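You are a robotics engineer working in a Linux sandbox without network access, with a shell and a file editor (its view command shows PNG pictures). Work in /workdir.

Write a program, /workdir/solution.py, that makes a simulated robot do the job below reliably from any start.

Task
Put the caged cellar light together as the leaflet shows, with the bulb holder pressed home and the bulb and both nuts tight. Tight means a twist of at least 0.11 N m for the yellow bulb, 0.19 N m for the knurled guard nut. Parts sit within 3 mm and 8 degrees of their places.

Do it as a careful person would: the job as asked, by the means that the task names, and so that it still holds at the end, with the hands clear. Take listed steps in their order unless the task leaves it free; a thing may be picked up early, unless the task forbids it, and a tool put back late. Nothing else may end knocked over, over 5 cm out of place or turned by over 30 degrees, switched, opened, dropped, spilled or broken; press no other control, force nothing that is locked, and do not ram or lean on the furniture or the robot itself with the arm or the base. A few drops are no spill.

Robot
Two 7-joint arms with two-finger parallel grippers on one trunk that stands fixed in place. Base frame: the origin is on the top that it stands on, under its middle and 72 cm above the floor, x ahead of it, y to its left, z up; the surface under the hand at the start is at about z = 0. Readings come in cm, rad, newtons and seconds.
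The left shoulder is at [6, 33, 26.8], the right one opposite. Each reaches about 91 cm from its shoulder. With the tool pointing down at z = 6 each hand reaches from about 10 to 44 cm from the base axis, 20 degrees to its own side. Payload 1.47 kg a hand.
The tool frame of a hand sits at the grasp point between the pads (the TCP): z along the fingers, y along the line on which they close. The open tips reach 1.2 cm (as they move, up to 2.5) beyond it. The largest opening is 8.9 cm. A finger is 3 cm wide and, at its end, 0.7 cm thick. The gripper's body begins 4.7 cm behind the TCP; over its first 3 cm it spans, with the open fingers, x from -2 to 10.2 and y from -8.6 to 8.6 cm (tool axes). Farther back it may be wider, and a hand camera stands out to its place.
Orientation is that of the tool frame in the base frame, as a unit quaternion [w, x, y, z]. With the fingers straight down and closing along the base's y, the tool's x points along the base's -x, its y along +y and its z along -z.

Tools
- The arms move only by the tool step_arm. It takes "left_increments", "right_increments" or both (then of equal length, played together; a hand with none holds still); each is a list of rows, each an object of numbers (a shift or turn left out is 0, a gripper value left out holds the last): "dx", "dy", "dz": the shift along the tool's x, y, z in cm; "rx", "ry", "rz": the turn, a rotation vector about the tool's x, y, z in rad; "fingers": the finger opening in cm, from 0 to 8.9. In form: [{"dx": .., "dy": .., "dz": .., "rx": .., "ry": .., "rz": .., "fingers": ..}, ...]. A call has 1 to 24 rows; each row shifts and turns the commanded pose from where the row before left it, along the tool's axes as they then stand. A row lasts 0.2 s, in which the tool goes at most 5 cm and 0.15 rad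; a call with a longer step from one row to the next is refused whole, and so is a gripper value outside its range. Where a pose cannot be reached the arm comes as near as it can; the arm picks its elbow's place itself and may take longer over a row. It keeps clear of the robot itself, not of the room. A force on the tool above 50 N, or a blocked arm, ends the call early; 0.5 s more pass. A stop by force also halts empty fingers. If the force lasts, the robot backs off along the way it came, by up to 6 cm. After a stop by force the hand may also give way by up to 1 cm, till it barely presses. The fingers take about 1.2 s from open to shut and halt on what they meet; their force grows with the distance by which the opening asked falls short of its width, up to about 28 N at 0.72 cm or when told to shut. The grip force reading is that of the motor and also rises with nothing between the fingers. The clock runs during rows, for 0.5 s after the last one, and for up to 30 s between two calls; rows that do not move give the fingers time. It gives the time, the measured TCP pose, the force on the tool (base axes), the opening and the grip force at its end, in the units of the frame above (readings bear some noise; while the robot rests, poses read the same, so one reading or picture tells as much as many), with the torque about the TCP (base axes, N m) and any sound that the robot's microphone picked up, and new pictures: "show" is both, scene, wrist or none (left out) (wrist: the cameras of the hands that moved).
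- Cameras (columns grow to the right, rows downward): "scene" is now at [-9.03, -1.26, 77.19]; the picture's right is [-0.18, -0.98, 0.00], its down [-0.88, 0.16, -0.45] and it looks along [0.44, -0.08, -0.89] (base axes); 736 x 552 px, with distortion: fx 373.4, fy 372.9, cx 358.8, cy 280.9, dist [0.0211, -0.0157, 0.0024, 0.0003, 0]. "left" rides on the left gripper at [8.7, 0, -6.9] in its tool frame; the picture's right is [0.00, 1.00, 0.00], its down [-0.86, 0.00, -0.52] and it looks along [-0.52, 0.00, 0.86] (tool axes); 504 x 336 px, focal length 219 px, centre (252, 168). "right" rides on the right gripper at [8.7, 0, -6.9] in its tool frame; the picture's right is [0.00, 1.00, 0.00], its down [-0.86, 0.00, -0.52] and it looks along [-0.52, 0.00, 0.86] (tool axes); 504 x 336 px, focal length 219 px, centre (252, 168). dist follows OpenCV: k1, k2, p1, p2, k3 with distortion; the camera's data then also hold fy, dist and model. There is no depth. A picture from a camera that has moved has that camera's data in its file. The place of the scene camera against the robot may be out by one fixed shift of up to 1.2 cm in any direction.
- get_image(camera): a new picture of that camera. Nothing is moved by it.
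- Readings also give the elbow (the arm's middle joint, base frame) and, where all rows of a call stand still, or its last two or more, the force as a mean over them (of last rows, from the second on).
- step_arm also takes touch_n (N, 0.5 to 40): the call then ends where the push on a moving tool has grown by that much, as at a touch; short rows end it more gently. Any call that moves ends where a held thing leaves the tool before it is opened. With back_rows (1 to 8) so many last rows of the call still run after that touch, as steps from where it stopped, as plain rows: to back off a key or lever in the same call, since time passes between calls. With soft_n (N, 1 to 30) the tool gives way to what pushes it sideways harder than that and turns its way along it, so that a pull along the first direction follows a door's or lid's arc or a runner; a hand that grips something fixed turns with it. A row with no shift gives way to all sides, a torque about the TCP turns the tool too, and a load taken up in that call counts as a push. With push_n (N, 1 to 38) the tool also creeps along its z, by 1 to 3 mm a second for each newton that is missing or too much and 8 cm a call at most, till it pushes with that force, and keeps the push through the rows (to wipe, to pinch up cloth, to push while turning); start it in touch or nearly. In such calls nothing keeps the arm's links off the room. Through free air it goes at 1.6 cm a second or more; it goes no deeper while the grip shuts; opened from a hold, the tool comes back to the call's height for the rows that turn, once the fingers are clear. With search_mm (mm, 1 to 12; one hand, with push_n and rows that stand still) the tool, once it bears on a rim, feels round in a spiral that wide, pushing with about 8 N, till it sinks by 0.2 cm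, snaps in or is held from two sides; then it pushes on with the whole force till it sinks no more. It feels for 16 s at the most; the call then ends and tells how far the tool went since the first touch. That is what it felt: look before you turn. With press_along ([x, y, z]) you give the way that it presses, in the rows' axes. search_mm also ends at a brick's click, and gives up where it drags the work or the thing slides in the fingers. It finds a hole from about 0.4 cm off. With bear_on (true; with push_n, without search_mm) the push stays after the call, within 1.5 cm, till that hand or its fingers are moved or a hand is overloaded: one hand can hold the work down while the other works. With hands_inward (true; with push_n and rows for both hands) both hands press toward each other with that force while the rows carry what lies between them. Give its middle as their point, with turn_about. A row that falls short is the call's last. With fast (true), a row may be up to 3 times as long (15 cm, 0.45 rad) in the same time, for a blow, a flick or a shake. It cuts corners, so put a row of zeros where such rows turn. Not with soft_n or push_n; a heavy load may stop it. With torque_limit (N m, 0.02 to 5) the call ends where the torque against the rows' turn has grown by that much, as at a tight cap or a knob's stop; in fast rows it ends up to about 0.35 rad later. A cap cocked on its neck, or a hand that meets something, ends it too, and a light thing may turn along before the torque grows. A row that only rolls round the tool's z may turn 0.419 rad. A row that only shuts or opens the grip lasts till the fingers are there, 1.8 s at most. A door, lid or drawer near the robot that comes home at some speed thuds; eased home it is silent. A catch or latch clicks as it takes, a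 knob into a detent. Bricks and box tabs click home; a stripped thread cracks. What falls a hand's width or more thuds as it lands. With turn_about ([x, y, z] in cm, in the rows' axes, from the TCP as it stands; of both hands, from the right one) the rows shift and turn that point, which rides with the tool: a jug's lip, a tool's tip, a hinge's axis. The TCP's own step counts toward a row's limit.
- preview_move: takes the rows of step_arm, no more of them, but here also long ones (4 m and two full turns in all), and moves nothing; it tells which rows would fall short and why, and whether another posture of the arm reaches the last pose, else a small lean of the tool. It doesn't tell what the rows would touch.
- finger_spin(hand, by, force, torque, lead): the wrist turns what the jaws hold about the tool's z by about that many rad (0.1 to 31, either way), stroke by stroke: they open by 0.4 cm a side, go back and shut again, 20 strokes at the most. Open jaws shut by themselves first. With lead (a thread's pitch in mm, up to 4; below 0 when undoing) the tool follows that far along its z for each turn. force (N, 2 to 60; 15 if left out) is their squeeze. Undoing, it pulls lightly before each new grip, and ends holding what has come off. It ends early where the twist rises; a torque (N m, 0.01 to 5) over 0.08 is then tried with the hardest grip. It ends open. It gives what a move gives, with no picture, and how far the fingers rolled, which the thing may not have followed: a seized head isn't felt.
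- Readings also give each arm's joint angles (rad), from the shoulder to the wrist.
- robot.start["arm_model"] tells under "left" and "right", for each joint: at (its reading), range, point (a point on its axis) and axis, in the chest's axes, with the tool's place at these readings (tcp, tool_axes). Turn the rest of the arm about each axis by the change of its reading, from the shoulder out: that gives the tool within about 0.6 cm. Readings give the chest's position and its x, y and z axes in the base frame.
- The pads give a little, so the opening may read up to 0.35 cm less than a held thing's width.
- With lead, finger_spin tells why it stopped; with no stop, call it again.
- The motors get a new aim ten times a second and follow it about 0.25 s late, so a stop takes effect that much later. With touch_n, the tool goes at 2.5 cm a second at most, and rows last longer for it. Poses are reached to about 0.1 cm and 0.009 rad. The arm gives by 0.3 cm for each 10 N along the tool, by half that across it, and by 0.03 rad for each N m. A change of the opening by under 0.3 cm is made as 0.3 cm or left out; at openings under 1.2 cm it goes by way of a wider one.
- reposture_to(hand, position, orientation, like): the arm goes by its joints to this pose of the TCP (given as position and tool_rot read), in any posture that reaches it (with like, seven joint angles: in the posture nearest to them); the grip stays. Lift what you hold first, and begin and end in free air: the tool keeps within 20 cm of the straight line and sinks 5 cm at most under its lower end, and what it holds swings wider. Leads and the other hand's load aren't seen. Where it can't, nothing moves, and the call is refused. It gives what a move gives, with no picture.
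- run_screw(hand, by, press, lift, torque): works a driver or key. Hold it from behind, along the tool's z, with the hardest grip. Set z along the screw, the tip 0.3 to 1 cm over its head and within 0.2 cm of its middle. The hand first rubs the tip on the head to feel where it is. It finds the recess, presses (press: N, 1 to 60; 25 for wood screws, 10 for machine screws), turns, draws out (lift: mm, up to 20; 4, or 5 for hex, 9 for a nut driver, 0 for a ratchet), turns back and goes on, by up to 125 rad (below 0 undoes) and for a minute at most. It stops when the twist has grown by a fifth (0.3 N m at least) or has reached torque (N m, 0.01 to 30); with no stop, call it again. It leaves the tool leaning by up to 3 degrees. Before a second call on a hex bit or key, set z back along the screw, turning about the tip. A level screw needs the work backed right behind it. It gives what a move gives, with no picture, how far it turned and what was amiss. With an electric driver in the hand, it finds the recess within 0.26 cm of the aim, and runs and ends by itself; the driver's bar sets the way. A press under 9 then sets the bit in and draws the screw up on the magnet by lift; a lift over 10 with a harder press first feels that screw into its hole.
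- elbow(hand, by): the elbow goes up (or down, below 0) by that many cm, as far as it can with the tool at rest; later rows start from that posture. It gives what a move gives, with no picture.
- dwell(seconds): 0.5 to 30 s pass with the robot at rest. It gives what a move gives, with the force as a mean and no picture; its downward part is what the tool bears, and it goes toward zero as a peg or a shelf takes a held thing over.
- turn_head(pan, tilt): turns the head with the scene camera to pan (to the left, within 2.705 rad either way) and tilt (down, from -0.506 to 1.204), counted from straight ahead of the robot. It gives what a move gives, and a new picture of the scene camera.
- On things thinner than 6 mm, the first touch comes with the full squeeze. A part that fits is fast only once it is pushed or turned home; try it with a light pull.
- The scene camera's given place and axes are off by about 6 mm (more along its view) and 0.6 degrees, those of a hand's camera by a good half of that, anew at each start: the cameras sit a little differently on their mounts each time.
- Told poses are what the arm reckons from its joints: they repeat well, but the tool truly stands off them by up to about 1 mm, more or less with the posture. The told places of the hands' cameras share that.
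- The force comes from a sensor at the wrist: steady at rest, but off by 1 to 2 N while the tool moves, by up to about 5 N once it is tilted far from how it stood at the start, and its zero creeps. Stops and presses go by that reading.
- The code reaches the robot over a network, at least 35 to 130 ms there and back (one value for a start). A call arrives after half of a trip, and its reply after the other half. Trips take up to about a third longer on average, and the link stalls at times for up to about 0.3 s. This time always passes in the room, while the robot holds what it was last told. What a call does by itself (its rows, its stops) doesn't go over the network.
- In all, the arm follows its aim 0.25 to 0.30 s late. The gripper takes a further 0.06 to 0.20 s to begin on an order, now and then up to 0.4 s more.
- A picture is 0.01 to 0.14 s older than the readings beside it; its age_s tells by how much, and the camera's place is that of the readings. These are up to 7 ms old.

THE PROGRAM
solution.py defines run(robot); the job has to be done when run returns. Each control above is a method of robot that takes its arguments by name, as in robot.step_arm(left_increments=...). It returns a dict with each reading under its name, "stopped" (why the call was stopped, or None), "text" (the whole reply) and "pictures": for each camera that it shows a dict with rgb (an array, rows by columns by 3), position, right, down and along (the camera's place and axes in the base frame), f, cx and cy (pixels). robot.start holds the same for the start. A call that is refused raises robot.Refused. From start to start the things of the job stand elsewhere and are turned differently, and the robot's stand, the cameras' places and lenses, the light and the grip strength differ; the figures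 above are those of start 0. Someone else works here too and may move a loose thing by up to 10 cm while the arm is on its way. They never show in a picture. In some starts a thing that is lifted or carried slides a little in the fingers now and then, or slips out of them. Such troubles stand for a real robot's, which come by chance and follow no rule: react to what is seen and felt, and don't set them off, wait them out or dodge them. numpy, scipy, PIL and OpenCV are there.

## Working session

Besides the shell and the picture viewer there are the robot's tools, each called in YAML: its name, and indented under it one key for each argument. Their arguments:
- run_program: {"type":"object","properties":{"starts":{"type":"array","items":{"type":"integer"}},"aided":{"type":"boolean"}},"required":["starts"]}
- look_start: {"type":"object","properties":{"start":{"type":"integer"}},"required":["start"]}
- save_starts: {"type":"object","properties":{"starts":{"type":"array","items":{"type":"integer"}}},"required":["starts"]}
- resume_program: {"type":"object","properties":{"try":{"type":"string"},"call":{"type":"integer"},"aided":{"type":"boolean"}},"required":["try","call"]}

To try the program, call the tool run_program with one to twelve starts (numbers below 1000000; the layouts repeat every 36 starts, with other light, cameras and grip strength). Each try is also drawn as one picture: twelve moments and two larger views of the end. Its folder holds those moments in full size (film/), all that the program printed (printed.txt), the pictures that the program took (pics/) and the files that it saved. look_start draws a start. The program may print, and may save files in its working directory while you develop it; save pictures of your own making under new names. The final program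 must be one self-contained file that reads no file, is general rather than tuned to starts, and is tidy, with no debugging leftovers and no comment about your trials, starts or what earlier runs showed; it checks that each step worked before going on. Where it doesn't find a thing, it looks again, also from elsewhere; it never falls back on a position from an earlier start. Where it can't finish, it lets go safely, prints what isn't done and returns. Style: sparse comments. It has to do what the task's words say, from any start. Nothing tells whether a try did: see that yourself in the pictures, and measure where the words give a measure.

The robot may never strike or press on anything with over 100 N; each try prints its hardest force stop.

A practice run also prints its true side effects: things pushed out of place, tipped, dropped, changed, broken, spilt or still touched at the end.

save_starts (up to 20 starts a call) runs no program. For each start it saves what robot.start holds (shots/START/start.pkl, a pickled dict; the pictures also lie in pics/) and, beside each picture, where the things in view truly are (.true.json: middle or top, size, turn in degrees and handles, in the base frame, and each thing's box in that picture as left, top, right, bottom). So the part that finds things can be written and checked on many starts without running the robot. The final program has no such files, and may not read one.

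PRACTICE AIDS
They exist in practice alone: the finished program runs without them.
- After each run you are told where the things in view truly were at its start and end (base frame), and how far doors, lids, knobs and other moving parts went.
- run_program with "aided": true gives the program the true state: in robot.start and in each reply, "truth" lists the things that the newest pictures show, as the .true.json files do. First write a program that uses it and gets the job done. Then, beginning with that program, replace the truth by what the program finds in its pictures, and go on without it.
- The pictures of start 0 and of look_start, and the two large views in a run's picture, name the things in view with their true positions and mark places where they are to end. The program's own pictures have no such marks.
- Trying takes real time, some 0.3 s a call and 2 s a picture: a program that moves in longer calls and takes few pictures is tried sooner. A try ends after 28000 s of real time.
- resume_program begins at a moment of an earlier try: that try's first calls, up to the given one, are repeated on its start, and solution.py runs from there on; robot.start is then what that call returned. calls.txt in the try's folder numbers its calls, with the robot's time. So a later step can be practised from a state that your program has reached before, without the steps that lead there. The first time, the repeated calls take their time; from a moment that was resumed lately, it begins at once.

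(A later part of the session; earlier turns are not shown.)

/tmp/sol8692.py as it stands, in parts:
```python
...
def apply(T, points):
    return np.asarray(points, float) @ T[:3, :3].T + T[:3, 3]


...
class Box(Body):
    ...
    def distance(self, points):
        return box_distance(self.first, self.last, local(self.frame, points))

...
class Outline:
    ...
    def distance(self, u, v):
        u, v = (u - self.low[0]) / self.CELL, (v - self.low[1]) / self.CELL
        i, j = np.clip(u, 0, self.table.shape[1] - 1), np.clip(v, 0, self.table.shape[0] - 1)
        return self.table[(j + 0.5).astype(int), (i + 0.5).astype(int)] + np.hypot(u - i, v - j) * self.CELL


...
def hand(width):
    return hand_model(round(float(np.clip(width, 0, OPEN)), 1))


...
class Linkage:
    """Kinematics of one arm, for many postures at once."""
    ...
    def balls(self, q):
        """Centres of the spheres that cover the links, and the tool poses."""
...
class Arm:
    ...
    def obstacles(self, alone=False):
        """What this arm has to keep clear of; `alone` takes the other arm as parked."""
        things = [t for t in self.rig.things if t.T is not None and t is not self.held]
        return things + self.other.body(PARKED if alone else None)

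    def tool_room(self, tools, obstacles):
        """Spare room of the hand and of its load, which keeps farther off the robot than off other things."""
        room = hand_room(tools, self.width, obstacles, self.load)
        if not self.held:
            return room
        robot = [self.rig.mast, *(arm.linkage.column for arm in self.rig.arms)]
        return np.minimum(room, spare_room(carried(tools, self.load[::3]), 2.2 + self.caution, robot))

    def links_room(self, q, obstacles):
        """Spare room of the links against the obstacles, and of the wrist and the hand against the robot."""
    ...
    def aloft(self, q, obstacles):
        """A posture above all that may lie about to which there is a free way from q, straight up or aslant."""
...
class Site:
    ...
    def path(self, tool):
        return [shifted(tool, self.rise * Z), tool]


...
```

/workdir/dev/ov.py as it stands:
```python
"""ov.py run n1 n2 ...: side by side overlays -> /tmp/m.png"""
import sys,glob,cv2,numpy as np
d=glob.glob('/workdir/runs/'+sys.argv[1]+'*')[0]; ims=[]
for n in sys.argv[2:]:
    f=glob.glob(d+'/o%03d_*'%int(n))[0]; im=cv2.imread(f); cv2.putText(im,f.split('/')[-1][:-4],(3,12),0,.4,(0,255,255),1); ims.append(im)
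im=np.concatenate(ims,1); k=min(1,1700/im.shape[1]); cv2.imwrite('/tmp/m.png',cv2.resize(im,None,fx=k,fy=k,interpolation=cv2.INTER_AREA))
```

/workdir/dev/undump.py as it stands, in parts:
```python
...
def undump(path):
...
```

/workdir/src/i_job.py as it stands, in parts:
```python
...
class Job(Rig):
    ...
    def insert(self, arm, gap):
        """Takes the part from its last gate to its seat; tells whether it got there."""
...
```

```bash
cd /workdir; awk '/SNAP gasket call/{f=1} f' runs/046_start15/log.txt | cut -c1-330 | head -90; cat dev/none.py; python dev/ov.py 046_start5 2 3
```

```text
SNAP gasket call 264
  #265 t454 repost l   [25.73 -6.03 22.11] F [-0.6  0.3 -0.5] Tz 0.060 w 1.2 
  #266 t456 repost l   [56.3  36.39 44.36] F [ 0.3 -0.9 -0.6] Tz 0.180 w 1.2 
  #267 t458 repost l   [50.46 56.39 35.5 ] F [ 0.3 -0.6 -0.8] Tz 0.070 w 1.2 
  #268 t460 repost l   [38.41 68.95 37.56] F [-0.4 -0.3 -0.2] Tz 0.000 w 1.2 
  #269 t464 repost r   [ 42.34 -25.81  27.61] F [-0.1 -0.9 -1.3] Tz 0.040 w 2.59 
  #270 t467 repost r   [12.22 -9.23 19.41] F [ 0.1 -0.3 -0.3] Tz 0.010 w 2.59 
  #272 t472 repost r   [ 11.49 -18.79  23.9 ] F [-0.2 -0.5 -1.1] Tz 0.090 w 2.59 
  #273 t473 repost r   [  0.32 -20.91  21.22] F [ 0.   0.5 -0.6] Tz 0.040 w 2.59 
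  #274 t474 repost r   [  4.98 -11.64  20.13] F [-0.2  0.2 -0.3] Tz 0.050 w 2.59 
  #275 t475 repost r   [  4.98 -11.6   17.56] F [-0.1  0.2 -0.2] Tz 0.050 w 2.59 
  #277 t478 repost r   [  4.99 -11.62  20.12] F [ 0.   0.3 -0.2] Tz 0.030 w 2.59 
  #278 t480 repost r   [ 17.51 -25.05  32.88] F [-0.2  0.7 -1.1] Tz 0.070 w 2.59 
  #279 t482 repost r   [18.58 -6.69 20.12] F [-0.2 -0.8 -0.9] Tz -0.040 w 2.59 
  #280 t483 repost r   [18.59 -6.66 17.59] F [ 0.  -1.1 -0.8] Tz -0.060 w 2.59 
search globe 2 [ 17.66 -11.09   3.53] tilt 93.1 yaw -0.4 0.42
LOCATED globe [ 17.66 -11.08   3.54] tilt 93.3 yaw -0.5 like 0.42 o023 cpu 92
PLAN globe right cost 4.2 gap 0.0 tilts 48 45 final cpu 103
  #282 t497 repost r   [18.6  -6.66 20.09] F [-0.2 -0.9 -0.9] Tz -0.040 w 2.59 
  #283 t499 step_a r 1  [18.6  -6.69 20.05] F [-0.3 -0.7 -1.2] Tz -0.030 w 7.65 
  #284 t502 repost r   [ 15.63 -14.53  31.15] F [ 0.  -0.2 -0.5] Tz 0.040 w 7.65 
  #285 t503 repost r   [  4.25 -13.96  33.93] F [0.  0.7 0. ] Tz 0.010 w 7.65 
  #286 t505 repost r   [  1.65 -14.92  19.27] F [-0.1  1.3  0.1] Tz -0.040 w 7.65 
  #287 reposture_to REFUSED it found no way there; nothing moved {'hand': 'right', 'position': [2.92, -9.02, 19.53], 'orientation': [-0.03, 0.91, 0.06, 0.41], 'like': [1.96, -0.47, 0.36, 2.69, -0.54, 1.41, 2.34]} from [2.459, -0.663, 0.077, 2.805, -0.501, 1.56, 2.32]
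TROUBLE reposture_to was refused: it found no way there; nothing moved
PREVIEW right hand would fall short: row 12 (row 12: the arm would meet the robot's body; short by 0.4 cm and 0.017 rad; no clear posture reaches the last pose from here; it does with the tool turned by [0.17
  #289 t508 repost r   [  5.46 -14.82  23.85] F [-0.2  0.3 -0.1] Tz 0.050 w 7.65 
  #290 t510 repost r   [ 12.14 -11.45  19.02] F [ 0.  -0.4 -0.3] Tz 0.030 w 7.65 
  #291 t511 repost r   [ 14.02 -10.26  19.48] F [ 0.1 -0.7 -0.4] Tz -0.010 w 7.65 
  #293 t514 repost r   [11.29 -7.26 18.9 ] F [-0.2 -0.9 -0.7] Tz 0.040 w 7.65 
  #295 t519 repost r   [ 19.38 -14.49  20.02] F [ 0.   0.3 -0.2] Tz -0.020 w 7.65 
  #296 t520 repost r   [ 19.44 -14.44  17.56] F [ 0.   0.  -0.1] Tz -0.030 w 7.65 
search globe 2 [ 17.64 -11.12   3.59] tilt 93.1 yaw -1.0 0.41
LOCATED globe [ 17.64 -11.11   3.59] tilt 93.1 yaw -1.1 like 0.41 o024 cpu 111
PLAN globe right cost 4.1 gap 0.0 tilts 48 45 final cpu 122
  #298 t534 repost r   [ 19.47 -14.37  20.12] F [ 0.1 -0.1 -0.5] Tz -0.040 w 7.65 
  #299 t536 repost r   [ 17.78 -14.61  23.65] F [ 0.  -0.4 -1.3] Tz 0.070 w 7.65 
  #300 t538 repost r   [ 18.75 -31.5   44.13] F [-0.9  3.6 -2.9] Tz -0.120 w 7.65 
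  #301 reposture_to REFUSED it found no way there; nothing moved {'hand': 'right', 'position': [2.9, -9.03, 19.6], 'orientation': [-0.03, 0.91, 0.06, 0.41], 'like': [1.96, -0.47, 0.36, 2.69, -0.54, 1.41, 2.34]} from [2.032, -0.899, 0.255, 2.864, -0.977, 2.7, 2.323]
TROUBLE reposture_to was refused: it found no way there; nothing moved
PREVIEW right hand would fall short: row 12 (row 12: the arm would meet the robot's body; short by 0.9 cm and 0.017 rad; no clear posture reaches the last pose from here; it does with the tool turned by [0.17
  #303 t541 repost r   [ 18.86 -25.    30.85] F [-0.6  0.  -1.6] Tz 0.190 w 7.65 
  #304 t543 repost r   [ 14.47 -11.05  19.51] F [ 0.  -0.8 -0.7] Tz -0.010 w 7.65 
  #306 t547 repost r   [12.91 -7.25 18.94] F [-0.1 -0.9 -0.5] Tz 0.020 w 7.65 
  #308 t551 repost r   [ 19.84 -11.87  20.16] F [-0.1 -0.5 -0.7] Tz -0.070 w 7.65 
  #309 t552 repost r   [ 19.85 -11.87  17.68] F [-0.1 -0.3 -0.3] Tz -0.050 w 7.65 
search globe 2 [ 17.63 -11.11   3.58] tilt 93.1 yaw -1.1 0.42
LOCATED globe [ 17.63 -11.11   3.57] tilt 93.1 yaw -1.3 like 0.42 o025 cpu 129
PLAN globe right cost 4.9 gap 0.0 tilts 48 45 final cpu 138
  #311 t563 repost r   [ 19.86 -11.84  20.14] F [ 0.4 -0.5 -0.6] Tz -0.060 w 7.65 
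  #312 t565 repost r   [ 14.29 -15.74  21.55] F [ 0.1  0.1 -0.6] Tz 0.090 w 7.65 
  #313 reposture_to REFUSED it found no way there; nothing moved {'hand': 'right', 'position': [2.88, -9.03, 19.58], 'orientation': [-0.03, 0.91, 0.06, 0.41], 'like': [1.96, -0.47, 0.36, 2.69, -0.54, 1.41, 2.34]} from [1.347, -1.035, 0.417, 2.883, -0.258, 1.405, 1.806]
TROUBLE reposture_to was refused: it found no way there; nothing moved
PREVIEW right hand would fall short: row 12 (row 12: the arm would meet the robot's body; short by 0.7 cm and 0.017 rad; no clear posture reaches the last pose from here; it does with the tool turned by [0.17
Traceback (most recent call last):
  File "solution.py", line 2215, in run
    try: _run(p)
         ~~~~^^^
  File "solution.py", line 2078, in run
    job.complete(part)
    ~~~~~~~~~~~~^^^^^^
  File "solution.py", line 2206, in _cp
    _complete(s,part); snapshot(s,part.name)
    ~~~~~~~~~^^^^^^^^
  File "solution.py", line 2058, in complete
    if not (part.seated or self.found_seated(part)):
                           ~~~~~~~~~~~~~~~~~^^^^^^
  File "solution.py", line 2223, in g
    if s.failures>=LIMIT: raise Abort('too many failures')
                          ^^^^^^^^^^^^^^^^^^^^^^^^^^^^^^^^
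<run_path>.Abort: too many failures

END cpu 139
import sys,time; sys.path.insert(0,'/workdir/dev')
def explain(job,part):
    here=Site(job,part,part.squared(part.T)); seat=Site(job,part,job.base.T@part.seat,rise=part.gates[0]-part.seat[2,3]+2)
    print(part.name,part.T[:3,3],'axis',part.axis,'tilt %.0f'%angle(part.axis,Z))
    for lean in sorted(LEANS):
        if not len(part.hold.grasps(lean)[0]): continue
        tools,gaps,c=here.table(lean); tl=np.degrees(np.arccos(np.clip(-tools[...,2,2],-1,1)))
        free=(here.room(tools[tl<95])>0).sum() if (tl<95).any() else 0
        s=seat.table(lean)[2]
        print(' lean',lean,'grasps',len(tools),'handfree',free,'pick L %.1f R %.1f'%(c[0].min(),c[1].min()),'seat L %.1f R %.1f'%(s[0].min(),s[1].min()))
    print(' spots',free_spots(job,part))
if ':' in sys.argv[1]:
    arg=sys.argv[1]; exec(open('/workdir/dev/dry.py').read().split("if __name__")[0]); n,k=map(int,arg.split(':')); job=setup(n); part=job.parts[k]
    for p in job.parts[:k]: p.T,p.seated=shifted(job.base.T@p.seat,-THREAD*bool(p.torque)*Z),True
else:
    from undump import *
    job,d=undump(sys.argv[1]); part=job.parts[d['part']]
explain(job,part)
```

View /tmp/m.png

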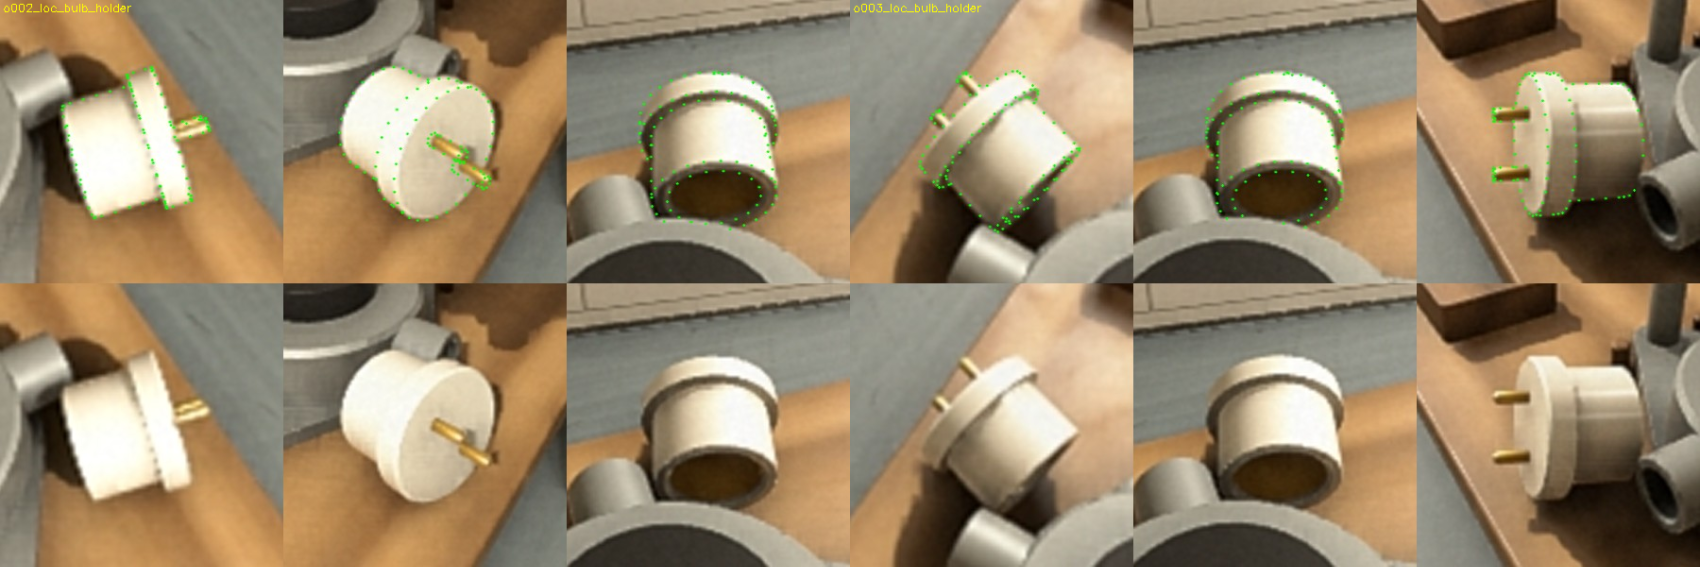

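```bash
cd /workdir; export OMP_NUM_THREADS=1 OPENBLAS_NUM_THREADS=1; ls runs/046_start5/*.pkl runs/046_start15/*.pkl runs/046_start21/*.pkl; python dev/none.py runs/046_start5/dump_plan_75.pkl; cat dev/undump.py; cat src/c_kinematics.py; cat src/b_models.py
```

```text
runs/046_start15/dump_plan_123.pkl
runs/046_start15/dump_plan_281.pkl
runs/046_start15/dump_plan_29.pkl
runs/046_start15/dump_plan_297.pkl
runs/046_start15/dump_plan_310.pkl
runs/046_start15/dump_plan_75.pkl
runs/046_start15/snap_bulb.pkl
runs/046_start15/snap_bulb_holder.pkl
runs/046_start15/snap_collar.pkl
runs/046_start15/snap_explored.pkl
runs/046_start15/snap_gasket.pkl
runs/046_start21/dump_plan_121.pkl
runs/046_start21/dump_plan_28.pkl
runs/046_start21/dump_plan_76.pkl
runs/046_start21/dump_route_224.pkl
runs/046_start21/dump_route_227.pkl
runs/046_start21/snap_bulb.pkl
runs/046_start21/snap_bulb_holder.pkl
runs/046_start21/snap_collar.pkl
runs/046_start21/snap_explored.pkl
runs/046_start5/dump_plan_29.pkl
runs/046_start5/dump_plan_75.pkl
runs/046_start5/dump_plan_85.pkl
runs/046_start5/snap_explored.pkl
bulb holder [ 39.28 -14.81   3.4 ] axis [-0.95  0.26 -0.15] tilt 98
 lean -120 grasps 2 handfree 0 pick L inf R inf seat L inf R inf
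 lean -90 grasps 4 handfree 0 pick L inf R inf seat L inf R inf
 lean -72 grasps 4 handfree 0 pick L inf R inf seat L inf R inf
 lean -61 grasps 3 handfree 0 pick L inf R inf seat L 1.9 R 1.5
 lean -54 grasps 3 handfree 0 pick L inf R inf seat L 1.6 R 1.1
 lean -45 grasps 3 handfree 0 pick L inf R inf seat L 1.3 R 0.8
 lean -30 grasps 7 handfree 0 pick L inf R inf seat L 0.9 R 0.4
 lean -15 grasps 11 handfree 0 pick L inf R inf seat L 0.6 R 0.2
 lean 0 grasps 11 handfree 0 pick L inf R inf seat L 0.6 R 0.1
 lean 15 grasps 11 handfree 0 pick L inf R inf seat L 0.6 R 0.2
 lean 30 grasps 7 handfree 0 pick L inf R inf seat L 0.9 R 0.5
 lean 45 grasps 3 handfree 0 pick L inf R inf seat L 1.3 R 0.9
 lean 54 grasps 3 handfree 0 pick L inf R inf seat L 1.6 R 1.3
 lean 61 grasps 3 handfree 0 pick L inf R inf seat L 1.9 R 1.7
 lean 72 grasps 4 handfree 0 pick L inf R inf seat L 2.6 R 2.6
 lean 90 grasps 4 handfree 0 pick L inf R inf seat L 4.1 R 5.0
 lean 120 grasps 2 handfree 0 pick L inf R inf seat L inf R inf
 spots [array([11.66, 15.94,  0.  ]), array([ 26.67, -27.55,   1.2 ]), array([ 11.67, -12.56,   0.  ])]
import sys,pickle; sys.path.insert(0,'/workdir/src')
from i_job import *
np.set_printoptions(precision=2,suppress=True,linewidth=200)
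class R:
    class Refused(Exception): pass
def undump(path):
    d=pickle.load(open(path,'rb')); r=R(); r.start=d['start']; job=Job(r); job.state=d['state']
    for t,T in zip(job.things,d['things']): t.T=T
    for p,v in zip(job.parts,d['parts']): p.T,p.seat,p.seated,p.done=v
    for a,(o,g),(h,grip,c) in zip(job.arms,d['mounts'],d['held']):
        a.mount.offset,a.mount.grey=o,g; a.held=None if h is None else job.parts[h]; a.grip=grip; a.caution=c; a.aimed=a.pose
    job.canopy=Thing(Shape(hull=[LOOSE_ROOM]),job.board.T)
    return job,d
from b_models import *  # build: drop


class Linkage:
    """Kinematics of one arm, for many postures at once."""
    RADII = np.array([8.8, 7.8, 6.5, 6.5, 7.5, 6.0, 5.5, 5.5, 5.5, 6.8, 4.8, 4.8, 5.3])

    def __init__(self, model, chest):
        self.rest, self.range = np.array(model['at']), np.array(model['range'])
        self.points, self.axes = apply(chest, model['point']), unit(np.array(model['axis']) @ chest[:3, :3].T)
        u, _, v = np.linalg.svd(np.array(model['tool_axes']).T)
        self.tool = chest @ pose(model['tcp'], u @ v)
        self.cross = np.array([np.cross(np.eye(3), a) for a in self.axes])
        self.shoulder = self.points[1]
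        self.column = Thing(Shape([rod(6.5, 0, self.shoulder[2] + 6)]), pose(self.shoulder * (1, 1, 0)))
        rng = np.random.default_rng(0)
        stock = rng.uniform((0, -1.3, -1.1, 0.3, -2.7, -1.3, 0), (0, 1.3, 1.1, 3.0, 2.7, 2.7, 0), (30000, 7))
        T = self.chain(stock)[2]
        self.stock = stock[(T[:, 2, 2] < 0.3) & (T[:, 2, 3] > -3) & (T[:, 2, 3] < 50)]
        self.stock_bearings, self.stock_keys = self.keys(self.chain(self.stock)[2])

    def chain(self, q):
        """Joint points, joint axes and tool poses for postures q."""
        a = (np.atleast_2d(q) - self.rest)[..., None, None]
        turns = np.eye(3) + np.sin(a) * self.cross + (1 - np.cos(a)) * (self.cross @ self.cross)
        points, axes = np.empty((2, len(a), 7, 3))
        R, p = turns[:, 0], self.points[0]
        points[:, 0], axes[:, 0] = p, self.axes[0]
        for k in range(1, 7):
            p = p + R @ (self.points[k] - self.points[k - 1])
            points[:, k], axes[:, k] = p, R @ self.axes[k]
            R = R @ turns[:, k]
        return points, axes, poses(p + R @ (self.tool[:3, 3] - self.points[6]), R @ self.tool[:3, :3])

    def balls(self, q):
        """Centres of the spheres that cover the links, and the tool poses."""
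        points, axes, T = self.chain(q)
        shoulder, top, elbow, wrist = points[:, 1], points[:, 2], points[:, 3], points[:, 5]
        forearm = axes[:, 4] * np.sum(axes[:, 4] * (wrist - elbow), 1, keepdims=True)
        return np.stack([*(shoulder + s * (top - shoulder) + aside * axes[:, 1]
                           for s, aside in ((0, 6), (0.25, 5.5), (0.55, 1.5), (0.85, 0))), elbow - 3 * axes[:, 3],
                         *(wrist - s * forearm for s in (0.8, 0.6, 0.4)),
                         *(wrist - s * forearm + 1.5 * axes[:, 5] for s in (0.2, 0)),
                         *(T[:, :3, 3] - back * T[:, :3, 2] for back in (26, 21.5, 17.5))], 1), T

    def keys(self, T):
        """The bearing of each pose from the shoulder, and what is left of the pose without it and the roll."""
        p, z = T[:, :3, 3] - 20 * T[:, :3, 2] - self.shoulder, T[:, :3, 2]
        bearing = np.arctan2(p[:, 1], p[:, 0])
        c, s = np.cos(bearing), np.sin(bearing)
        return bearing, np.c_[np.hypot(p[:, 0], p[:, 1]) / 20, p[:, 2] / 20,
                              c * z[:, 0] + s * z[:, 1], c * z[:, 1] - s * z[:, 0], z[:, 2]]

    def seeds(self, goals, count):
        """For each goal, postures that nearly reach it."""
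        bearings, keys = self.keys(goals)
        gaps = (self.stock_keys ** 2).sum(1) - 2 * keys @ self.stock_keys.T
        nearest = np.argpartition(gaps, count, 1)[:, :count]
        q = self.stock[nearest]
        q[..., 0] = wrapped((bearings[:, None] - self.stock_bearings[nearest]) * self.axes[0, 2])
        q, goals = q.reshape(-1, 7), np.repeat(goals, count, 0)
        _, axes, T = self.chain(q)
        now, wanted = T[:, :3, 0], goals[:, :3, 0]
        q[:, 6] = np.arctan2(np.sum(np.cross(now, wanted) * axes[:, 6], 1), np.sum(now * wanted, 1))
        return np.clip(q, *self.range.T).reshape(-1, count, 7)

    def solve(self, goals, seeds, rounds=20, margin=0.08):
        """Postures near the seeds that reach the goal poses, and which of them do."""
        q = np.array(np.atleast_2d(seeds), float)
        goals = np.broadcast_to(goals, (len(q), 4, 4))
        low, high = self.range[:, 0] + margin, self.range[:, 1] - margin
        done, live = np.zeros(len(q), bool), np.arange(len(q))
        while len(live) and rounds:
            rounds -= 1
            points, axes, T = self.chain(q[live])
            miss = np.c_[(goals[live, :3, 3] - T[:, :3, 3]) / 30,
                         Rotation.from_matrix(goals[live, :3, :3] @ T[:, :3, :3].transpose(0, 2, 1)).as_rotvec()]
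            size = np.linalg.norm(miss, axis=1)
            far = size > 5e-4
            done[live[~far]] = True
            live, miss, size = live[far], miss[far], size[far]
            J = np.concatenate([np.cross(axes, T[:, None, :3, 3] - points) / 30, axes], 2)[far]
            free = np.clip(np.minimum(q[live] - low, high - q[live]) / 0.4, 0.03, 1)[..., None]
            A = J.transpose(0, 2, 1) @ (J * free) + (1e-4 + 0.02 * size ** 2)[:, None, None] * np.eye(6)
            step = (J * free @ np.linalg.solve(A, miss[..., None]))[..., 0]
            step *= 0.7 / np.abs(step).max(1, keepdims=True, initial=0.7)
            q[live] = np.clip(q[live] + step, low, high)
        return q, done

    def strain(self, q):
        """How awkward the postures are: joints near their ends, the elbow low or swung out."""
        spare = np.minimum(q - self.range[:, 0], self.range[:, 1] - q)
        return 5 * (np.maximum(0.55 - spare, 0) ** 2).sum(-1) + 0.25 * q[:, 1] ** 2 + 0.15 * q[:, 2] ** 2
from a_geometry import *  # build: drop


def rod(radius, bottom, top, at=(0, 0)):
    return Turned([(0, bottom), (radius, bottom), (radius, top), (0, top)], at)


def ring(inner, outer, height):
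    return Turned([(inner, 0), (outer, 0), (outer, height), (inner, height)])


def dome(radius, z):
    return [(radius * np.cos(a), z + radius * np.sin(a)) for a in np.radians(np.arange(0, 90, 12))] + [(0, z + radius)]


def bands(*rings):
    return [circle(radius, z, count=10) for radius, z in rings]


def frame_lines(low, high, z):
    points = [(low[0], low[1], z), (high[0], low[1], z), (high[0], high[1], z), (low[0], high[1], z)]
    return [line(a, b, int(norm(np.subtract(a, b)) / 1.2)) for a, b in zip(points, points[1:] + points[:1])]


def diamond(big, small, bottom, top):
    """The plate of the base or the guard, and its upper edge."""
    a = np.degrees(np.arcsin((big - small) / STUD))
    edge = []
    for side, half in ((1, 0), (-1, 180)):
        edge += [circle(small, top, (0, side * STUD), 6, (half + a, half + 180 - a)),
                 circle(big, top, (0, 0), 8, (half - a, half + a))]
        for way in (1, -1):
            out = np.array([way * np.cos(np.radians(a)), side * np.sin(np.radians(a)), 0])
            edge.append(line(big * out + (0, 0, top), small * out + (0, side * STUD, top), 10))
    polygon = cv2.convexHull(joined(edge)[0][:, :2].astype(np.float32))[:, 0].astype(float)
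    return Plate(polygon, bottom, top), edge


def base_shape():
    plate, edge = diamond(4.8, 1.2, 1.2, 1.87)
    body = Turned([(0, 1.4), (4.3, 1.4), (4.3, 4.0), (4.1, 4.22), (2.47, 4.22), (2.47, 5.5), (0, 5.5)])
    post = [(0, 1.4), (0.7, 1.4), (0.7, 5.15), (0.3, 5.15), (0.3, 6.3), (0.15, 6.6), (0, 6.6)]
    posts = [Turned(post, (0, y)) for y in (STUD, -STUD)]
    holes = [circle(0.24, 5.5, (0, y)) for y in (PIN, -PIN)]
    return Shape([plate, body, *posts, Box((3, -1, 1.8), (6, 1, 3.8))], curves=edge + holes)


def board_shape():
    rack = (2.2, -27), (7.8, -12)
    rails = [Box((-8.8, y - 0.4, 1), (-1.2, y + 0.4, 2)) for y in (22.9, 26.7)]
    return Shape([Box((-10, -30, 0), (10, 30, BOARD_TOP)), Box((*rack[0], 1), (*rack[1], 3.2))], rails,
                 frame_lines((-10, -30), (10, 30), BOARD_TOP) + frame_lines(*rack, 3.2) + [circle(1.4, 3.2, (5, -23.5))],
                 colour=WOOD, paint=[line((x, -29, BOARD_TOP), (x, 29, BOARD_TOP), 12) for x in (-8, 8.5)])


def guard_shapes():
    """The guard, as much of it as looks alike from all sides, and the rest."""
    plate, edge = diamond(4.1, 1.1, 0, 0.4)
    knob, mouth = rod(1.1, 11.4, 13), circle(3.13, 0.4, count=30)
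    hoops, bars = [circle(3.55, z, count=24) for z in (4.0, 8.1)], []
    for a in (45, 135, 225, 315):
        bow = [turn(Z, a) @ (r, 0, z) for r, z in ((3.6, 0.5), (3.6, 9.3), (3.3, 10.5), (2.2, 11.45), (1.1, 11.5))]
        bars += [line(p, q, round(norm(q - p) / 0.9)) for p, q in zip(bow, bow[1:])]
    cage = Turned([(0, 0.1), (3.75, 0.1), (3.75, 9.4), (3.45, 10.6), (2.3, 11.6), (0, 11.6)])
    holes = [circle(0.37, 0.4, (0, y)) for y in (STUD, -STUD)]
    return (Shape([plate, knob], [cage], [*edge, mouth, *holes], [Wires(hoops + bars, 0.13)]),
            Shape([knob], [cage], [mouth], [Wires(hoops, 0.13)]), Shape([plate], [], edge, [Wires(bars, 0.13)]))


def holder_shapes():
    """The bulb holder, its body and its pins."""
    body = Turned([(0, 0), (2.15, 0), (2.15, 0.8), (1.8, 0.8), (1.8, 3), (1.35, 3), (1.35, 0.87), (0, 0.87)])
    pins = [rod(0.2, -1.1, 0.1, (0, y)) for y in (PIN, -PIN)]
    return Shape([body, *pins]), Shape([body]), Shape(pins)


def leaflet_shape():
    lean = pose((-9.7, 0, 0), turn(Y, np.degrees(np.arctan2(15.4, 26.5))))
    sheet = Box((0, -21, 0), (0.5, 21, 30.65), lean)
    a, b, c, d = apply(lean, [(0, -21, 0), (0, 21, 0), (0, 21, 30.65), (0, -21, 30.65)])
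    return Shape([sheet], [Box((0.5, -21, -6), (16, 21, 24), lean), Box((4, -21, 0), (9.7, 21, 25))],
                 [line(a, b, 30), line(b, c, 24), line(c, d, 30), line(d, a, 24)])


def finger_tip(width):
    """How far the fingers reach beyond the TCP."""
    return np.sqrt(5.5 ** 2 - (width / 2 - 0.89) ** 2) - 3.0


def pad_edges(width):
    far, near, end, root = -1.41, 1.52, finger_tip(width) - 0.265, finger_tip(width) - 4.015
    sides = [((far, root + 0.5), (far, end - 0.5)), ((near, root + 0.5), (near, end - 0.5)),
             ((-1, end), (1, end)), ((-0.8, root), (0.8, root))]
    return joined([line((a[0], y, a[1]), (b[0], y, b[1]), 6) for a, b in sides for y in (width / 2, -width / 2)])


@functools.lru_cache(None)
def hand_model(width):
    """The gripper's shape, points on it and the room that each point should keep."""
    half, tip = width / 2, finger_tip(width)
    pieces = [(Box((-2.1, -5.4, -7.7), (3.5, 5.4, -4.7)), 1.5, 0.5),
              (Box((-3.7, -4.6, -15), (3.7, 4.6, -8.2)), 2.0, 0.6),
              (Box((-5.6, -2, -12.3), (-3.2, 2, -8)), 1.5, 0.4),
              (Box((7.5, -1.8, -10.3), (11, 1.8, -6.3)), 1.4, 0.8),
              (Box((3.5, -1.4, -13), (8, 1.4, -9)), 2.0, 0.6)]
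    for side in (1, -1):
        pieces += [(Box((-1.5, side * half, tip - 0.7), (1.5, side * (half + 0.7), tip)), 0.75, 0.1),
                   (Box((-1.5, side * half, tip - 4.2), (1.5, side * (half + 1.4), tip - 0.9)), 1.0, 0.15),
                   (Box((-1.1, side * (half + 0.4), tip - 5.4), (1.1, side * (half + 2.6), tip - 4.2)), 1.2, 0.3),
                   (Box((-1.1, side * (half + 0.8), -9), (1.1, side * (half + 4.2), tip - 5.6)), 1.7, 0.3)]
    skins = [box.skin(spacing) for box, spacing, _ in pieces]
    boxes = [box for box, _, _ in pieces]
    return (Shape(boxes[:3] + boxes[5:], boxes[3:5]), np.concatenate(skins),
            np.concatenate([np.full(len(skin), room) for skin, (_, _, room) in zip(skins, pieces)]))


def hand(width):
    return hand_model(round(float(np.clip(width, 0, OPEN)), 1))


OPEN = 8.9
STUD = 7.2
PIN = 0.9
BOARD_TOP = 1.2

# Ranges of redness and of yellow-green tint against the table's grey, and how soft their limits are.
WOOD = (0.14, 0.42), (-0.14, 0.2), 0.06
COPPER = (0.42, 0.8), (-0.55, -0.08), 0.08
RED = (0.7, 9), (-9, -0.5), 0.2
YELLOW = (-0.2, 0.5), (0.2, 9), 0.14
GLASS = (-0.1, 0.15), (0.035, 0.22), 0.04

BASE = base_shape()
BOARD = board_shape()
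LEAFLET = leaflet_shape()
GUARD, *GUARD_PIECES = guard_shapes()
HOLDER, *HOLDER_PIECES = holder_shapes()
COLLAR = Shape([ring(1.84, 2.35, 1.6)], colour=COPPER, paint=bands((2.1, 0.4), (2.1, 1.2)))
BULB = Shape([Turned([(0, 0), (0.5, 0), (1.28, 0.4), (1.28, 2.2), (1.35, 3.2), (1.55, 3.9), (1.75, 4.6), (2.03, 5.3),
                      *dome(2.1, 6.2)])], curves=[circle(1.31, 2.15)],
             colour=YELLOW, paint=bands((0.8, 3.3), (1.2, 4.8), (1.4, 6.9)))
GASKET = Shape([ring(2.6, 3.4, 0.5)], colour=RED, paint=[circle(3.0, 0.25, count=20)])
GLOBE = Shape([Turned([(0, 0), (3.5, 0), (3.5, 0.6), (3.0, 0.6), *dome(3.0, 8.2)], spacing=0.6)], clear=True,
              colour=GLASS, paint=bands((2.1, 2), (2.1, 4.5), (2.1, 7), (1.8, 9.3)))
NUT = Shape([Turned([(0.3, 0), (0.75, 0), (0.75, 0.5), (1.2, 0.5), (1.2, 1.5), (0.3, 1.5)], spacing=0.3)],
            colour=YELLOW, paint=bands((0.8, 1.0), (0.45, 0.4)))

MAST = Shape([rod(5.7, 0, 7), Box((-8, -2.9, 0), (8, 2.9, 10.5)), Box((-16, -3.5, 0), (3.5, 3.5, 18)),
              Box((-20, -3.5, 0), (0, 3.5, 66))],
             [Box((-22, -12, 64), (4, 12, 95))])
TABLE = Shape(hull=[Box((-200, -200, -50), (200, 200, 0))])
SURROUNDINGS = Shape(hull=[Box((42, -200, 0), (90, 200, 200)), Box((-10, 38, 0), (20, 120, 9.5)),
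                           Box((20, 42, 0), (50, 120, 29))])
UNEXPLORED = Shape(hull=[Box((10, -200, 0), (200, 200, 16)), Box((50, -200, 0), (200, 200, 30))])
LOOSE_ROOM = Box((-60, -38, 0), (26, 38, 14.5))
LEAFLET_ROOM = Box((0, -45, -10), (30, 45, 31), pose((11, 0, 0), turn(Y, 30)))
```

```bash
cd /workdir; export OMP_NUM_THREADS=1 OPENBLAS_NUM_THREADS=1; cat dev/p2.py; grep -h "REFUSED\|PREVIEW" runs/046_start*/log.txt | cut -c1-520; cat > /tmp/a.py <<'E'
import sys; sys.path.insert(0,'/workdir/dev')
from undump import *
job,d=undump('runs/046_start15/dump_plan_281.pkl'); arm=job.arms[1]
q=np.array([1.96, -0.47, 0.36, 2.69, -0.54, 1.41, 2.34])
b,T=arm.linkage.balls(q); print(T[0]); print(np.c_[b[0],Linkage.RADII,job.mast.distance(b[0],30)-Linkage.RADII])
pts=apply(T[0],hand(7.65)[1]); dd=job.mast.distance(pts,30); k=dd.argmin(); print(dd[k],pts[k],hand(7.65)[1][k])
dd=arm.linkage.column.distance(pts,30); k=dd.argmin(); print(dd[k],pts[k],hand(7.65)[1][k])
print(arm.links_room(q,arm.obstacles()))
E
python /tmp/a.py
```

```text
np.set_printoptions(precision=2,suppress=True,linewidth=200)
def run(robot):
    job=Job(robot); L,Rr=job.arms
    def go(arm,q):
        q=np.array(q,float); T=arm.linkage.chain(q)[2][0]
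        try:
            job.state=robot.reposture_to(hand=arm.side,position=T[:3,3].tolist(),orientation=np.roll(Rotation.from_matrix(T[:3,:3]).as_quat(),1).tolist(),like=list(map(float,q)))
            arm.aimed=arm.pose; d=np.abs(arm.joints-q).max(); return 'ok' if d<.03 else 'OFF %s'%arm.joints
        except robot.Refused as e: return 'NO'
    def pre(arm,q):
        tools=arm.linkage.chain(np.linspace(arm.joints,q,21))[2]
        rows=[dict(zip(('dx','dy','dz','rx','ry','rz'),np.r_[local(a,b[:3,3]),turn_between(a,b)@a[:3,:3]].round(5).tolist())) for a,b in zip(tools,tools[1:])]
        return robot.preview_move(**{arm.side+'_increments':rows})['text'][:330].replace('\n',' ')
    Rr.park(); L.fingers(5.9)
    q0,q1=np.array([0.878,-0.555,0.147,2.634,0.466,1.368,-2.337]),np.array([0.85,-0.57,0.22,2.18,0.32,1.92,0.21])
    up=L.raised(q0,4); print(go(L,(L.joints+up)/2*(1,1,1,1,1,1,0)+up*np.eye(7)[6]),go(L,up),go(L,q0))
    print('22',pre(L,q1)); r=go(L,q1); print(r)
    if r=='NO':
        for f in (.1,.2,.3,.4,.5,.6,.8,1): print(f,go(L,q0+f*(q1-q0)),end=' ')
        print()
    L.park(); Rr.fingers(4)
    q0,q1=np.array([0.986,-0.464,-0.689,2.641,-0.101,1.813,-2.878]),np.array([1.44,-0.21,-1.19,2.74,-0.12,1.43,-2.97])
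    Rr.travel([Rr.raised(q0,12)]); print(go(Rr,q0)); print('3',pre(Rr,q1))
    for f in (.2,.4,.6,.8,1): print(f,go(Rr,q0+f*(q1-q0)),end=' ')
    print('q7',go(Rr,q0),[go(Rr,np.r_[q0[:6],a]) for a in (-2.93,-2.97,-3.0,-3.03)]); print(go(Rr,q0),go(Rr,Rr.raised(q0,12)))
    q0,q1=np.array([-1.059,-1.072,0.473,2.878,0.639,1.079,0.258]),np.array([-1.02,-0.84,0.71,3.05,0.96,0.69,0.11])
    Rr.travel([Rr.raised(q0,8)]); print(go(Rr,q0)); print('4',pre(Rr,q1))
    for f in (.2,.4,.6,.7,.8,.9,1): print(f,go(Rr,q0+f*(q1-q0)),end=' ')
    print('q4',go(Rr,q0),[go(Rr,q0+(a-q0[3])*np.array([0,-1,0,1,0,0,0])) for a in (2.95,3.0,3.04,3.08,3.12)])
  #287 reposture_to REFUSED it found no way there; nothing moved {'hand': 'right', 'position': [2.92, -9.02, 19.53], 'orientation': [-0.03, 0.91, 0.06, 0.41], 'like': [1.96, -0.47, 0.36, 2.69, -0.54, 1.41, 2.34]} from [2.459, -0.663, 0.077, 2.805, -0.501, 1.56, 2.32]
PREVIEW right hand would fall short: row 12 (row 12: the arm would meet the robot's body; short by 0.4 cm and 0.017 rad; no clear posture reaches the last pose from here; it does with the tool turned by [0.17
  #301 reposture_to REFUSED it found no way there; nothing moved {'hand': 'right', 'position': [2.9, -9.03, 19.6], 'orientation': [-0.03, 0.91, 0.06, 0.41], 'like': [1.96, -0.47, 0.36, 2.69, -0.54, 1.41, 2.34]} from [2.032, -0.899, 0.255, 2.864, -0.977, 2.7, 2.323]
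PREVIEW right hand would fall short: row 12 (row 12: the arm would meet the robot's body; short by 0.9 cm and 0.017 rad; no clear posture reaches the last pose from here; it does with the tool turned by [0.17
  #313 reposture_to REFUSED it found no way there; nothing moved {'hand': 'right', 'position': [2.88, -9.03, 19.58], 'orientation': [-0.03, 0.91, 0.06, 0.41], 'like': [1.96, -0.47, 0.36, 2.69, -0.54, 1.41, 2.34]} from [1.347, -1.035, 0.417, 2.883, -0.258, 1.405, 1.806]
PREVIEW right hand would fall short: row 12 (row 12: the arm would meet the robot's body; short by 0.7 cm and 0.017 rad; no clear posture reaches the last pose from here; it does with the tool turned by [0.17
  #224 reposture_to REFUSED it found no way there; nothing moved {'hand': 'right', 'position': [29.64, -34.24, 40.93], 'orientation': [-0.48, -0.06, -0.42, 0.77], 'like': [-0.09, -0.61, 1.15, 2.94, -1.28, 1.95, -1.62]} from [0.515, -0.387, -0.976, 2.403, -0.826, 2.95, 0.166]
PREVIEW every row is in reach
  #281 reposture_to REFUSED it found no way there; nothing moved {'hand': 'left', 'position': [13.83, 4.05, 17.04], 'orientation': [0.41, 0.86, 0.21, 0.22], 'like': [0.69, -1.05, 0.88, 2.91, -2.49, -0.25, -1.66]} from [0.759, -1.047, 0.6, 2.939, -1.974, 0.438, -1.515]
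PREVIEW left hand would fall short: row 11, 12 (row 11: joint 4 at its end (1 is at the shoulder); short by 1.1 cm and 0.052 rad; no clear posture reaches the last pose from here; it does with the tool turned
  #309 reposture_to REFUSED it found no way there; nothing moved {'hand': 'right', 'position': [10.68, 9.37, 23.1], 'orientation': [0.33, 0.72, -0.61, -0.02], 'like': [1.3, 0.34, -0.02, 1.62, 0.3, 1.79, 2.66]} from [0.976, 0.255, 0.312, 1.765, 0.267, 1.721, -1.702]
PREVIEW every row is in reach
  #274 reposture_to REFUSED it found no way there; nothing moved {'hand': 'left', 'position': [13.45, 15.44, 22.42], 'orientation': [-0.25, 0.71, 0.66, 0.07], 'like': [1.01, -0.51, 0.11, 2.51, 0.05, 1.66, 2.58]} from [1.173, -0.22, -0.049, 2.297, 0.403, 1.426, -1.841]
PREVIEW every row is in reach
  #133 reposture_to REFUSED it found no way there; nothing moved {'hand': 'right', 'position': [30.85, -45.91, 11.07], 'orientation': [-0.05, 0.79, -0.59, 0.14], 'like': [-1.01, -0.84, 0.71, 3.05, 0.97, 0.68, 0.13]} from [-1.063, -1.082, 0.48, 2.883, 0.653, 1.075, 0.257]
PREVIEW every row is in reach
[[ 0.66  0.14  0.74  2.76]
 [ 0.09 -0.99  0.1  -9.  ]
 [ 0.74  0.   -0.67 19.52]
 [ 0.    0.    0.    1.  ]]
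[[  0.46 -35.26  26.8    8.8   22.96]
 [  2.18 -38.14  33.33   7.8   26.91]
 [  7.39 -40.3   41.17   6.5   30.02]
 [ 10.29 -43.42  49.01   6.5   25.  ]
 [  9.91 -39.97  55.63   7.5   22.29]
 [  0.79 -34.38  56.89   6.    17.48]
 [ -2.19 -29.89  52.66   5.5   15.68]
 [ -5.17 -25.4   48.43   5.5   15.04]
 [ -8.72 -22.04  43.4    5.5   13.04]
 [-11.7  -17.55  39.18   6.8    7.25]
 [-16.36 -11.64  36.94   4.8    3.34]
 [-13.05 -11.18  33.93   4.8    2.88]
 [-10.11 -10.77  31.25   5.3    1.97]]
-1.9679187826362918 [-1.98 -1.53 21.36] [-1.1  -8.05 -3.96]
9.78814947329859 [  1.68 -17.28  23.  ] [ 1.1   8.05 -3.96]
[1.97]
```

```bash
cd /workdir; export OMP_NUM_THREADS=1 OPENBLAS_NUM_THREADS=1; cat > /tmp/b.py <<'E'
import sys; sys.path.insert(0,'/workdir/dev')
from undump import *
for f in ('224','227'):
    job,d=undump('runs/046_start21/dump_route_%s.pkl'%f); arm=[a for a in job.arms if a.side==d['side']][0]
    q=d['goal']; obs=arm.obstacles()
    b,T=arm.linkage.balls(q); print(f,T[0][:3,3],T[0][:3,2],'links',arm.links_room(q,obs),'tool',arm.tool_room(T,obs),'aloft',arm.aloft(q,obs))
    for t in obs:
        r=arm.links_room(q,[t])[0]; h=arm.tool_room(T,[t])[0]
        if r<1.5 or h<1.5: print('   ',getattr(t,'name',type(t.shape.bodies[0]).__name__),r,h)
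    print(np.c_[b[0],Linkage.RADII,obs[-1].distance(b[0],30)-Linkage.RADII])
E
python /tmp/b.py; cat dev/dry.py
```

```text
224 [ 23.31 -12.56  24.27] [ 0.97  0.21 -0.14] links [0.82] tool [2.] aloft [ 0.88  0.65  1.03  1.93 -1.53  2.15  0.91]
    Turned 0.8160267302157935 2.0
[[ 10.64  36.8   26.8    8.8   34.48]
 [ 13.08  33.04  32.62   7.8   31.72]
 [ 13.37  26.37  39.6    6.5   26.35]
 [ 15.59  21.29  46.58   6.5   27.53]
 [ 12.68  15.29  49.98   7.5   23.69]
 [ 13.32   4.57  49.37   6.    17.53]
 [  9.8    0.21  45.43   5.5   18.84]
 [  6.28  -4.15  41.49   5.5   20.82]
 [  3.13  -9.64  38.47   5.5   14.22]
 [ -0.39 -14.    34.53   6.8    7.3 ]
 [ -1.88 -17.91  27.89   4.8    4.22]
 [  2.48 -16.99  27.26   4.8    5.05]
 [  6.35 -16.16  26.7    5.3    6.12]]
227 [ 34.4  -12.2   29.04] [-0.14 -0.03 -0.99] links [4.] tool [2.] aloft [ 2.07 -0.9  -1.02  2.12 -0.61  1.67  0.27]
[[  0.74 -35.88  26.8    8.8    4.59]
 [  3.94 -40.68  31.34   7.8   11.17]
 [ 10.76 -44.82  36.78   6.5   18.9 ]
 [ 15.38 -50.15  42.23   6.5   26.66]
 [ 22.28 -50.16  45.13   7.5   29.04]
 [ 27.1  -44.78  53.11   6.    32.51]
 [ 29.21 -38.26  53.33   5.5   30.39]
 [ 31.31 -31.75  53.55   5.5   28.02]
 [ 32.   -24.78  53.96   5.5   23.88]
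 [ 34.1  -18.27  54.17   6.8   19.  ]
 [ 37.94 -11.45  54.78   4.8   19.7 ]
 [ 37.33 -11.58  50.33   4.8   18.85]
 [ 36.79 -11.69  46.37   5.3   18.15]]
"""dry.py [-v] [-p] starts...: the job with a kinematic robot and perfect sight."""
import sys,glob,pickle,time,traceback,copy,collections
import numpy as np
src='\n\n\n'.join(''.join(l for l in open(p) if '# build: drop' not in l).strip('\n') for p in sorted(glob.glob('/workdir/src/[a-z]_*.py')))
import os; fn='/tmp/sol%d.py'%os.getpid(); open(fn,'w').write(src); exec(compile(src,fn,'exec'))
np.set_printoptions(precision=2,suppress=True,linewidth=200)
ATTEMPTS=3; V='-v' in sys.argv
NAMES=dict(zip(['porcelain bulb holder','copper collar','yellow bulb','globe gasket','glass globe','wire guard'],range(6)))
class Fake:
    class Refused(Exception): pass
    def __init__(s,n):
        s.start={k:v for k,v in pickle.load(open(f'/workdir/shots/{n}/start.pkl','rb')).items() if k!='pictures'}
        s.st=dict(s.start,stopped=None,text='snap'); s.t=0; s.n=0; s.pics=0; s.expect=0; s.notes=[]
    def put(s,arm,q):
        T=arm.linkage.chain(q)[2][0]; h=arm.side
        s.st=dict(s.st,**{h+'_position':T[:3,3],h+'_tool_rot':np.roll(Rotation.from_matrix(T[:3,:3]).as_quat(),1),h+'_joint angles':np.array(q)}); return s.st
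    def reposture_to(s,hand,position,orientation,like):
        arm=s.job.arms[hand=='right']; s.t+=0.6+np.abs(like-arm.joints).max(); s.n+=1
        q=np.linspace(arm.joints,like,12); r=arm.links_room(q,arm.obstacles()).min()
        if r<0: s.notes.append('swing room %.1f'%r)
        return s.put(arm,like)
    def step_arm(s,left_increments=None,right_increments=None,**o):
        arm=s.job.arms[left_increments is None]; T=arm.aimed; q=arm.joints; s.n+=1; s.t+=0.6; qs=[]
        for row in left_increments or right_increments:
            s.t+=0.25
            if 'fingers' in row: s.t+=0.6; s.st=dict(s.st,**{arm.side+'_width':row['fingers'] or s.expect}); continue
            T=nudged(T,np.array([row[k] for k in('dx','dy','dz','rx','ry','rz')]))
            qq,ok=arm.linkage.solve(T,q,margin=0.02); q=qq[0]; qs.append(q)
            if not ok[0]: s.notes.append('SHORT '+arm.side); break
        if qs:
            ob=arm.obstacles(); r=arm.links_room(np.array(qs),ob).min()
            if r<-0.3: s.notes.append('links %.1f'%r)
            r=hand_room(arm.linkage.chain(np.array(qs))[2],arm.width,[t for t in ob if t is not s.part]).min()
            if r<-0.25: s.notes.append('hand %.1f'%r)
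        return s.put(arm,q)
class Shot:
    def __init__(s,arm): s.T=arm.pose@CAMERA; s.eye=s.T[:3,3]; arm.rig.robot.pics+=1
fit=settle=lambda *a,**k:None
likeness=agreement=lambda *a:0.5
slide_guesses=lambda *a:[]
search=lambda part,*a:(part.T,0.5)
Arm.picture=lambda s:Shot(s)
Rig.stays=lambda *a:True
Rig.notice_changes=Rig.track_base=lambda *a:None
def before(cls,name,pre):
    f=getattr(cls,name)
    def g(self,*a,**k): pre(self,*a,**k); return f(self,*a,**k)
    setattr(cls,name,g)
before(Job,'pick',lambda s,arm,plan,part,v:setattr(s.robot,'expect',plan.here.hold.width))
before(Job,'pass_on',lambda s,g,r,p,w:setattr(s.robot,'expect',w))
_stroke=Job.stroke
def stroke(s,arm,part,tool,span): s.robot.expect=part.hold.width; _stroke(s,arm,part,tool,span); s.robot.notes.append('%s%d'%(arm.side[0],span)); return 1
Job.stroke=stroke
_route=Arm.route
def route(s,goal,high):
    t=time.process_time(); r=_route(s,goal,high); t=time.process_time()-t
    if r is None and (t>.5 or not high): s.rig.robot.notes.append('noroute%s%d(%.0fs)'%(s.side[0],high,t))
    if r and not high: s.rig.robot.notes.append('low')
    return r
Arm.route=route
_dt=Arm.detour
def dt(s,*a):
    t=time.process_time(); r=_dt(s,*a); s.rig.robot.notes.append('det%s%s'%(len(r)-2 if r else 'X','(%.0fs)'%(time.process_time()-t) if time.process_time()-t>1.5 else '')); return r
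Arm.detour=dt
_pc=plan_carry
def plan_carry(rig,part):
    p,final=_pc(rig,part); rig.robot.notes.append('%s%d/%d c%.1f%s%s'%(p.arm.side[0],angle(-p.pick[1][:3,2],Z),angle(-p.place[1][:3,2],Z),p.cost,' g%.1f'%p.gap if p.gap else '','' if final else '->%d'%part.holds.index(p.here.hold))); return p,final
_pw=Job.post_watcher
def pw(s,arm,plan):
    w=_pw(s,arm,plan)
    if not w: s.robot.notes.append('NOWATCH')
    else:
        d=(w.pose@CAMERA)[:3,3]-(s.base.T@arm.held.seat)[:3,3]; e=(arm.pose@CAMERA)[:3,3]-(s.base.T@arm.held.seat)[:3,3]
        s.robot.notes.append('w%d,%d,%d'%(norm(d),90-angle(d,Z),abs(wrapped(heading(d)-heading(e),360))))
    return w
Job.post_watcher=pw
_ti=Trouble.__init__
def ti(s,m): _ti(s,m); R.notes.append('!'+m.replace('the ','').replace(' arm finds no free way',' noway'))
Trouble.__init__=ti
def setup(n):
    global R
    R=Fake(n); job=R.job=Job(R); R.part=None
    cal=pickle.load(open(f'/workdir/dev/cache/cal{n}.pkl','rb')); job.board.T=job.room.T=cal[0]; job.base.T=cal[1]
    job.leaflet.T=pickle.load(open(f'/workdir/dev/cache/leaf{n}.pkl','rb'))[0]; k=6
    for name,T in pickle.load(open(f'/workdir/dev/cache/ref{n}.pkl','rb')):
        if name in NAMES: job.parts[NAMES[name]].T=T
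        else: job.parts[k].T=T; k+=1
    job.parts[0].T=pose(job.parts[0].T[:3,3]); job.canopy=Thing(Shape(hull=[LOOSE_ROOM]),job.board.T)
    for p in job.parts:
        up=Z*np.sign(p.axis[2])
        if angle(p.axis,up)<4: p.T=pose(p.T[:3,3],swing(p.axis,up)@p.T[:3,:3])
        skin=apply(p.T,p.core.skin); gap=(skin[:,2]-ground(job.board,skin)).min()
        if abs(gap)<0.4: p.T=shifted(p.T,-gap*Z)
    return job
def dry(n,only=None):
    t0=time.process_time(); job=setup(n); out=[]
    if only is None: job.survey(); out+=R.notes
    for k,p in enumerate(job.parts):
        if only is not None and k not in only: 
            if k<max(only): p.T,p.seated=shifted(job.base.T@p.seat,-THREAD*bool(p.torque)*Z),True
            continue
        R.notes=[]; R.part=p; t1=time.process_time()
        try: job.complete(p)
        except Trouble as e: R.notes.append('FAILED'); p.T,p.seated=job.base.T@p.seat,True
        except Exception: print(traceback.format_exc()); break
        out.append('%s[%s %.0fs]'%(p.name.replace('bulb h','h')[:2],' '.join(k+('*%d'%c if c>1 else '') for k,c in collections.Counter(R.notes).items()),time.process_time()-t1))
    print(n,' '.join(out),'t%.0f n%d p%d cpu%.0f'%(R.t,R.n,R.pics,time.process_time()-t0),flush=True)
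if __name__=='__main__':
    jobs=[(int(a.split(':')[0]),[int(c) for c in a.split(':')[1]] if ':' in a else None) for a in sys.argv[1:] if a[0]!='-']
    if '-p' in sys.argv:
        import cProfile,pstats; cProfile.run('[dry(*j) for j in jobs]','/tmp/prof'); st=pstats.Stats('/tmp/prof'); st.strip_dirs().sort_stats('cumtime').print_stats(42)
    else: [dry(*j) for j in jobs]
```

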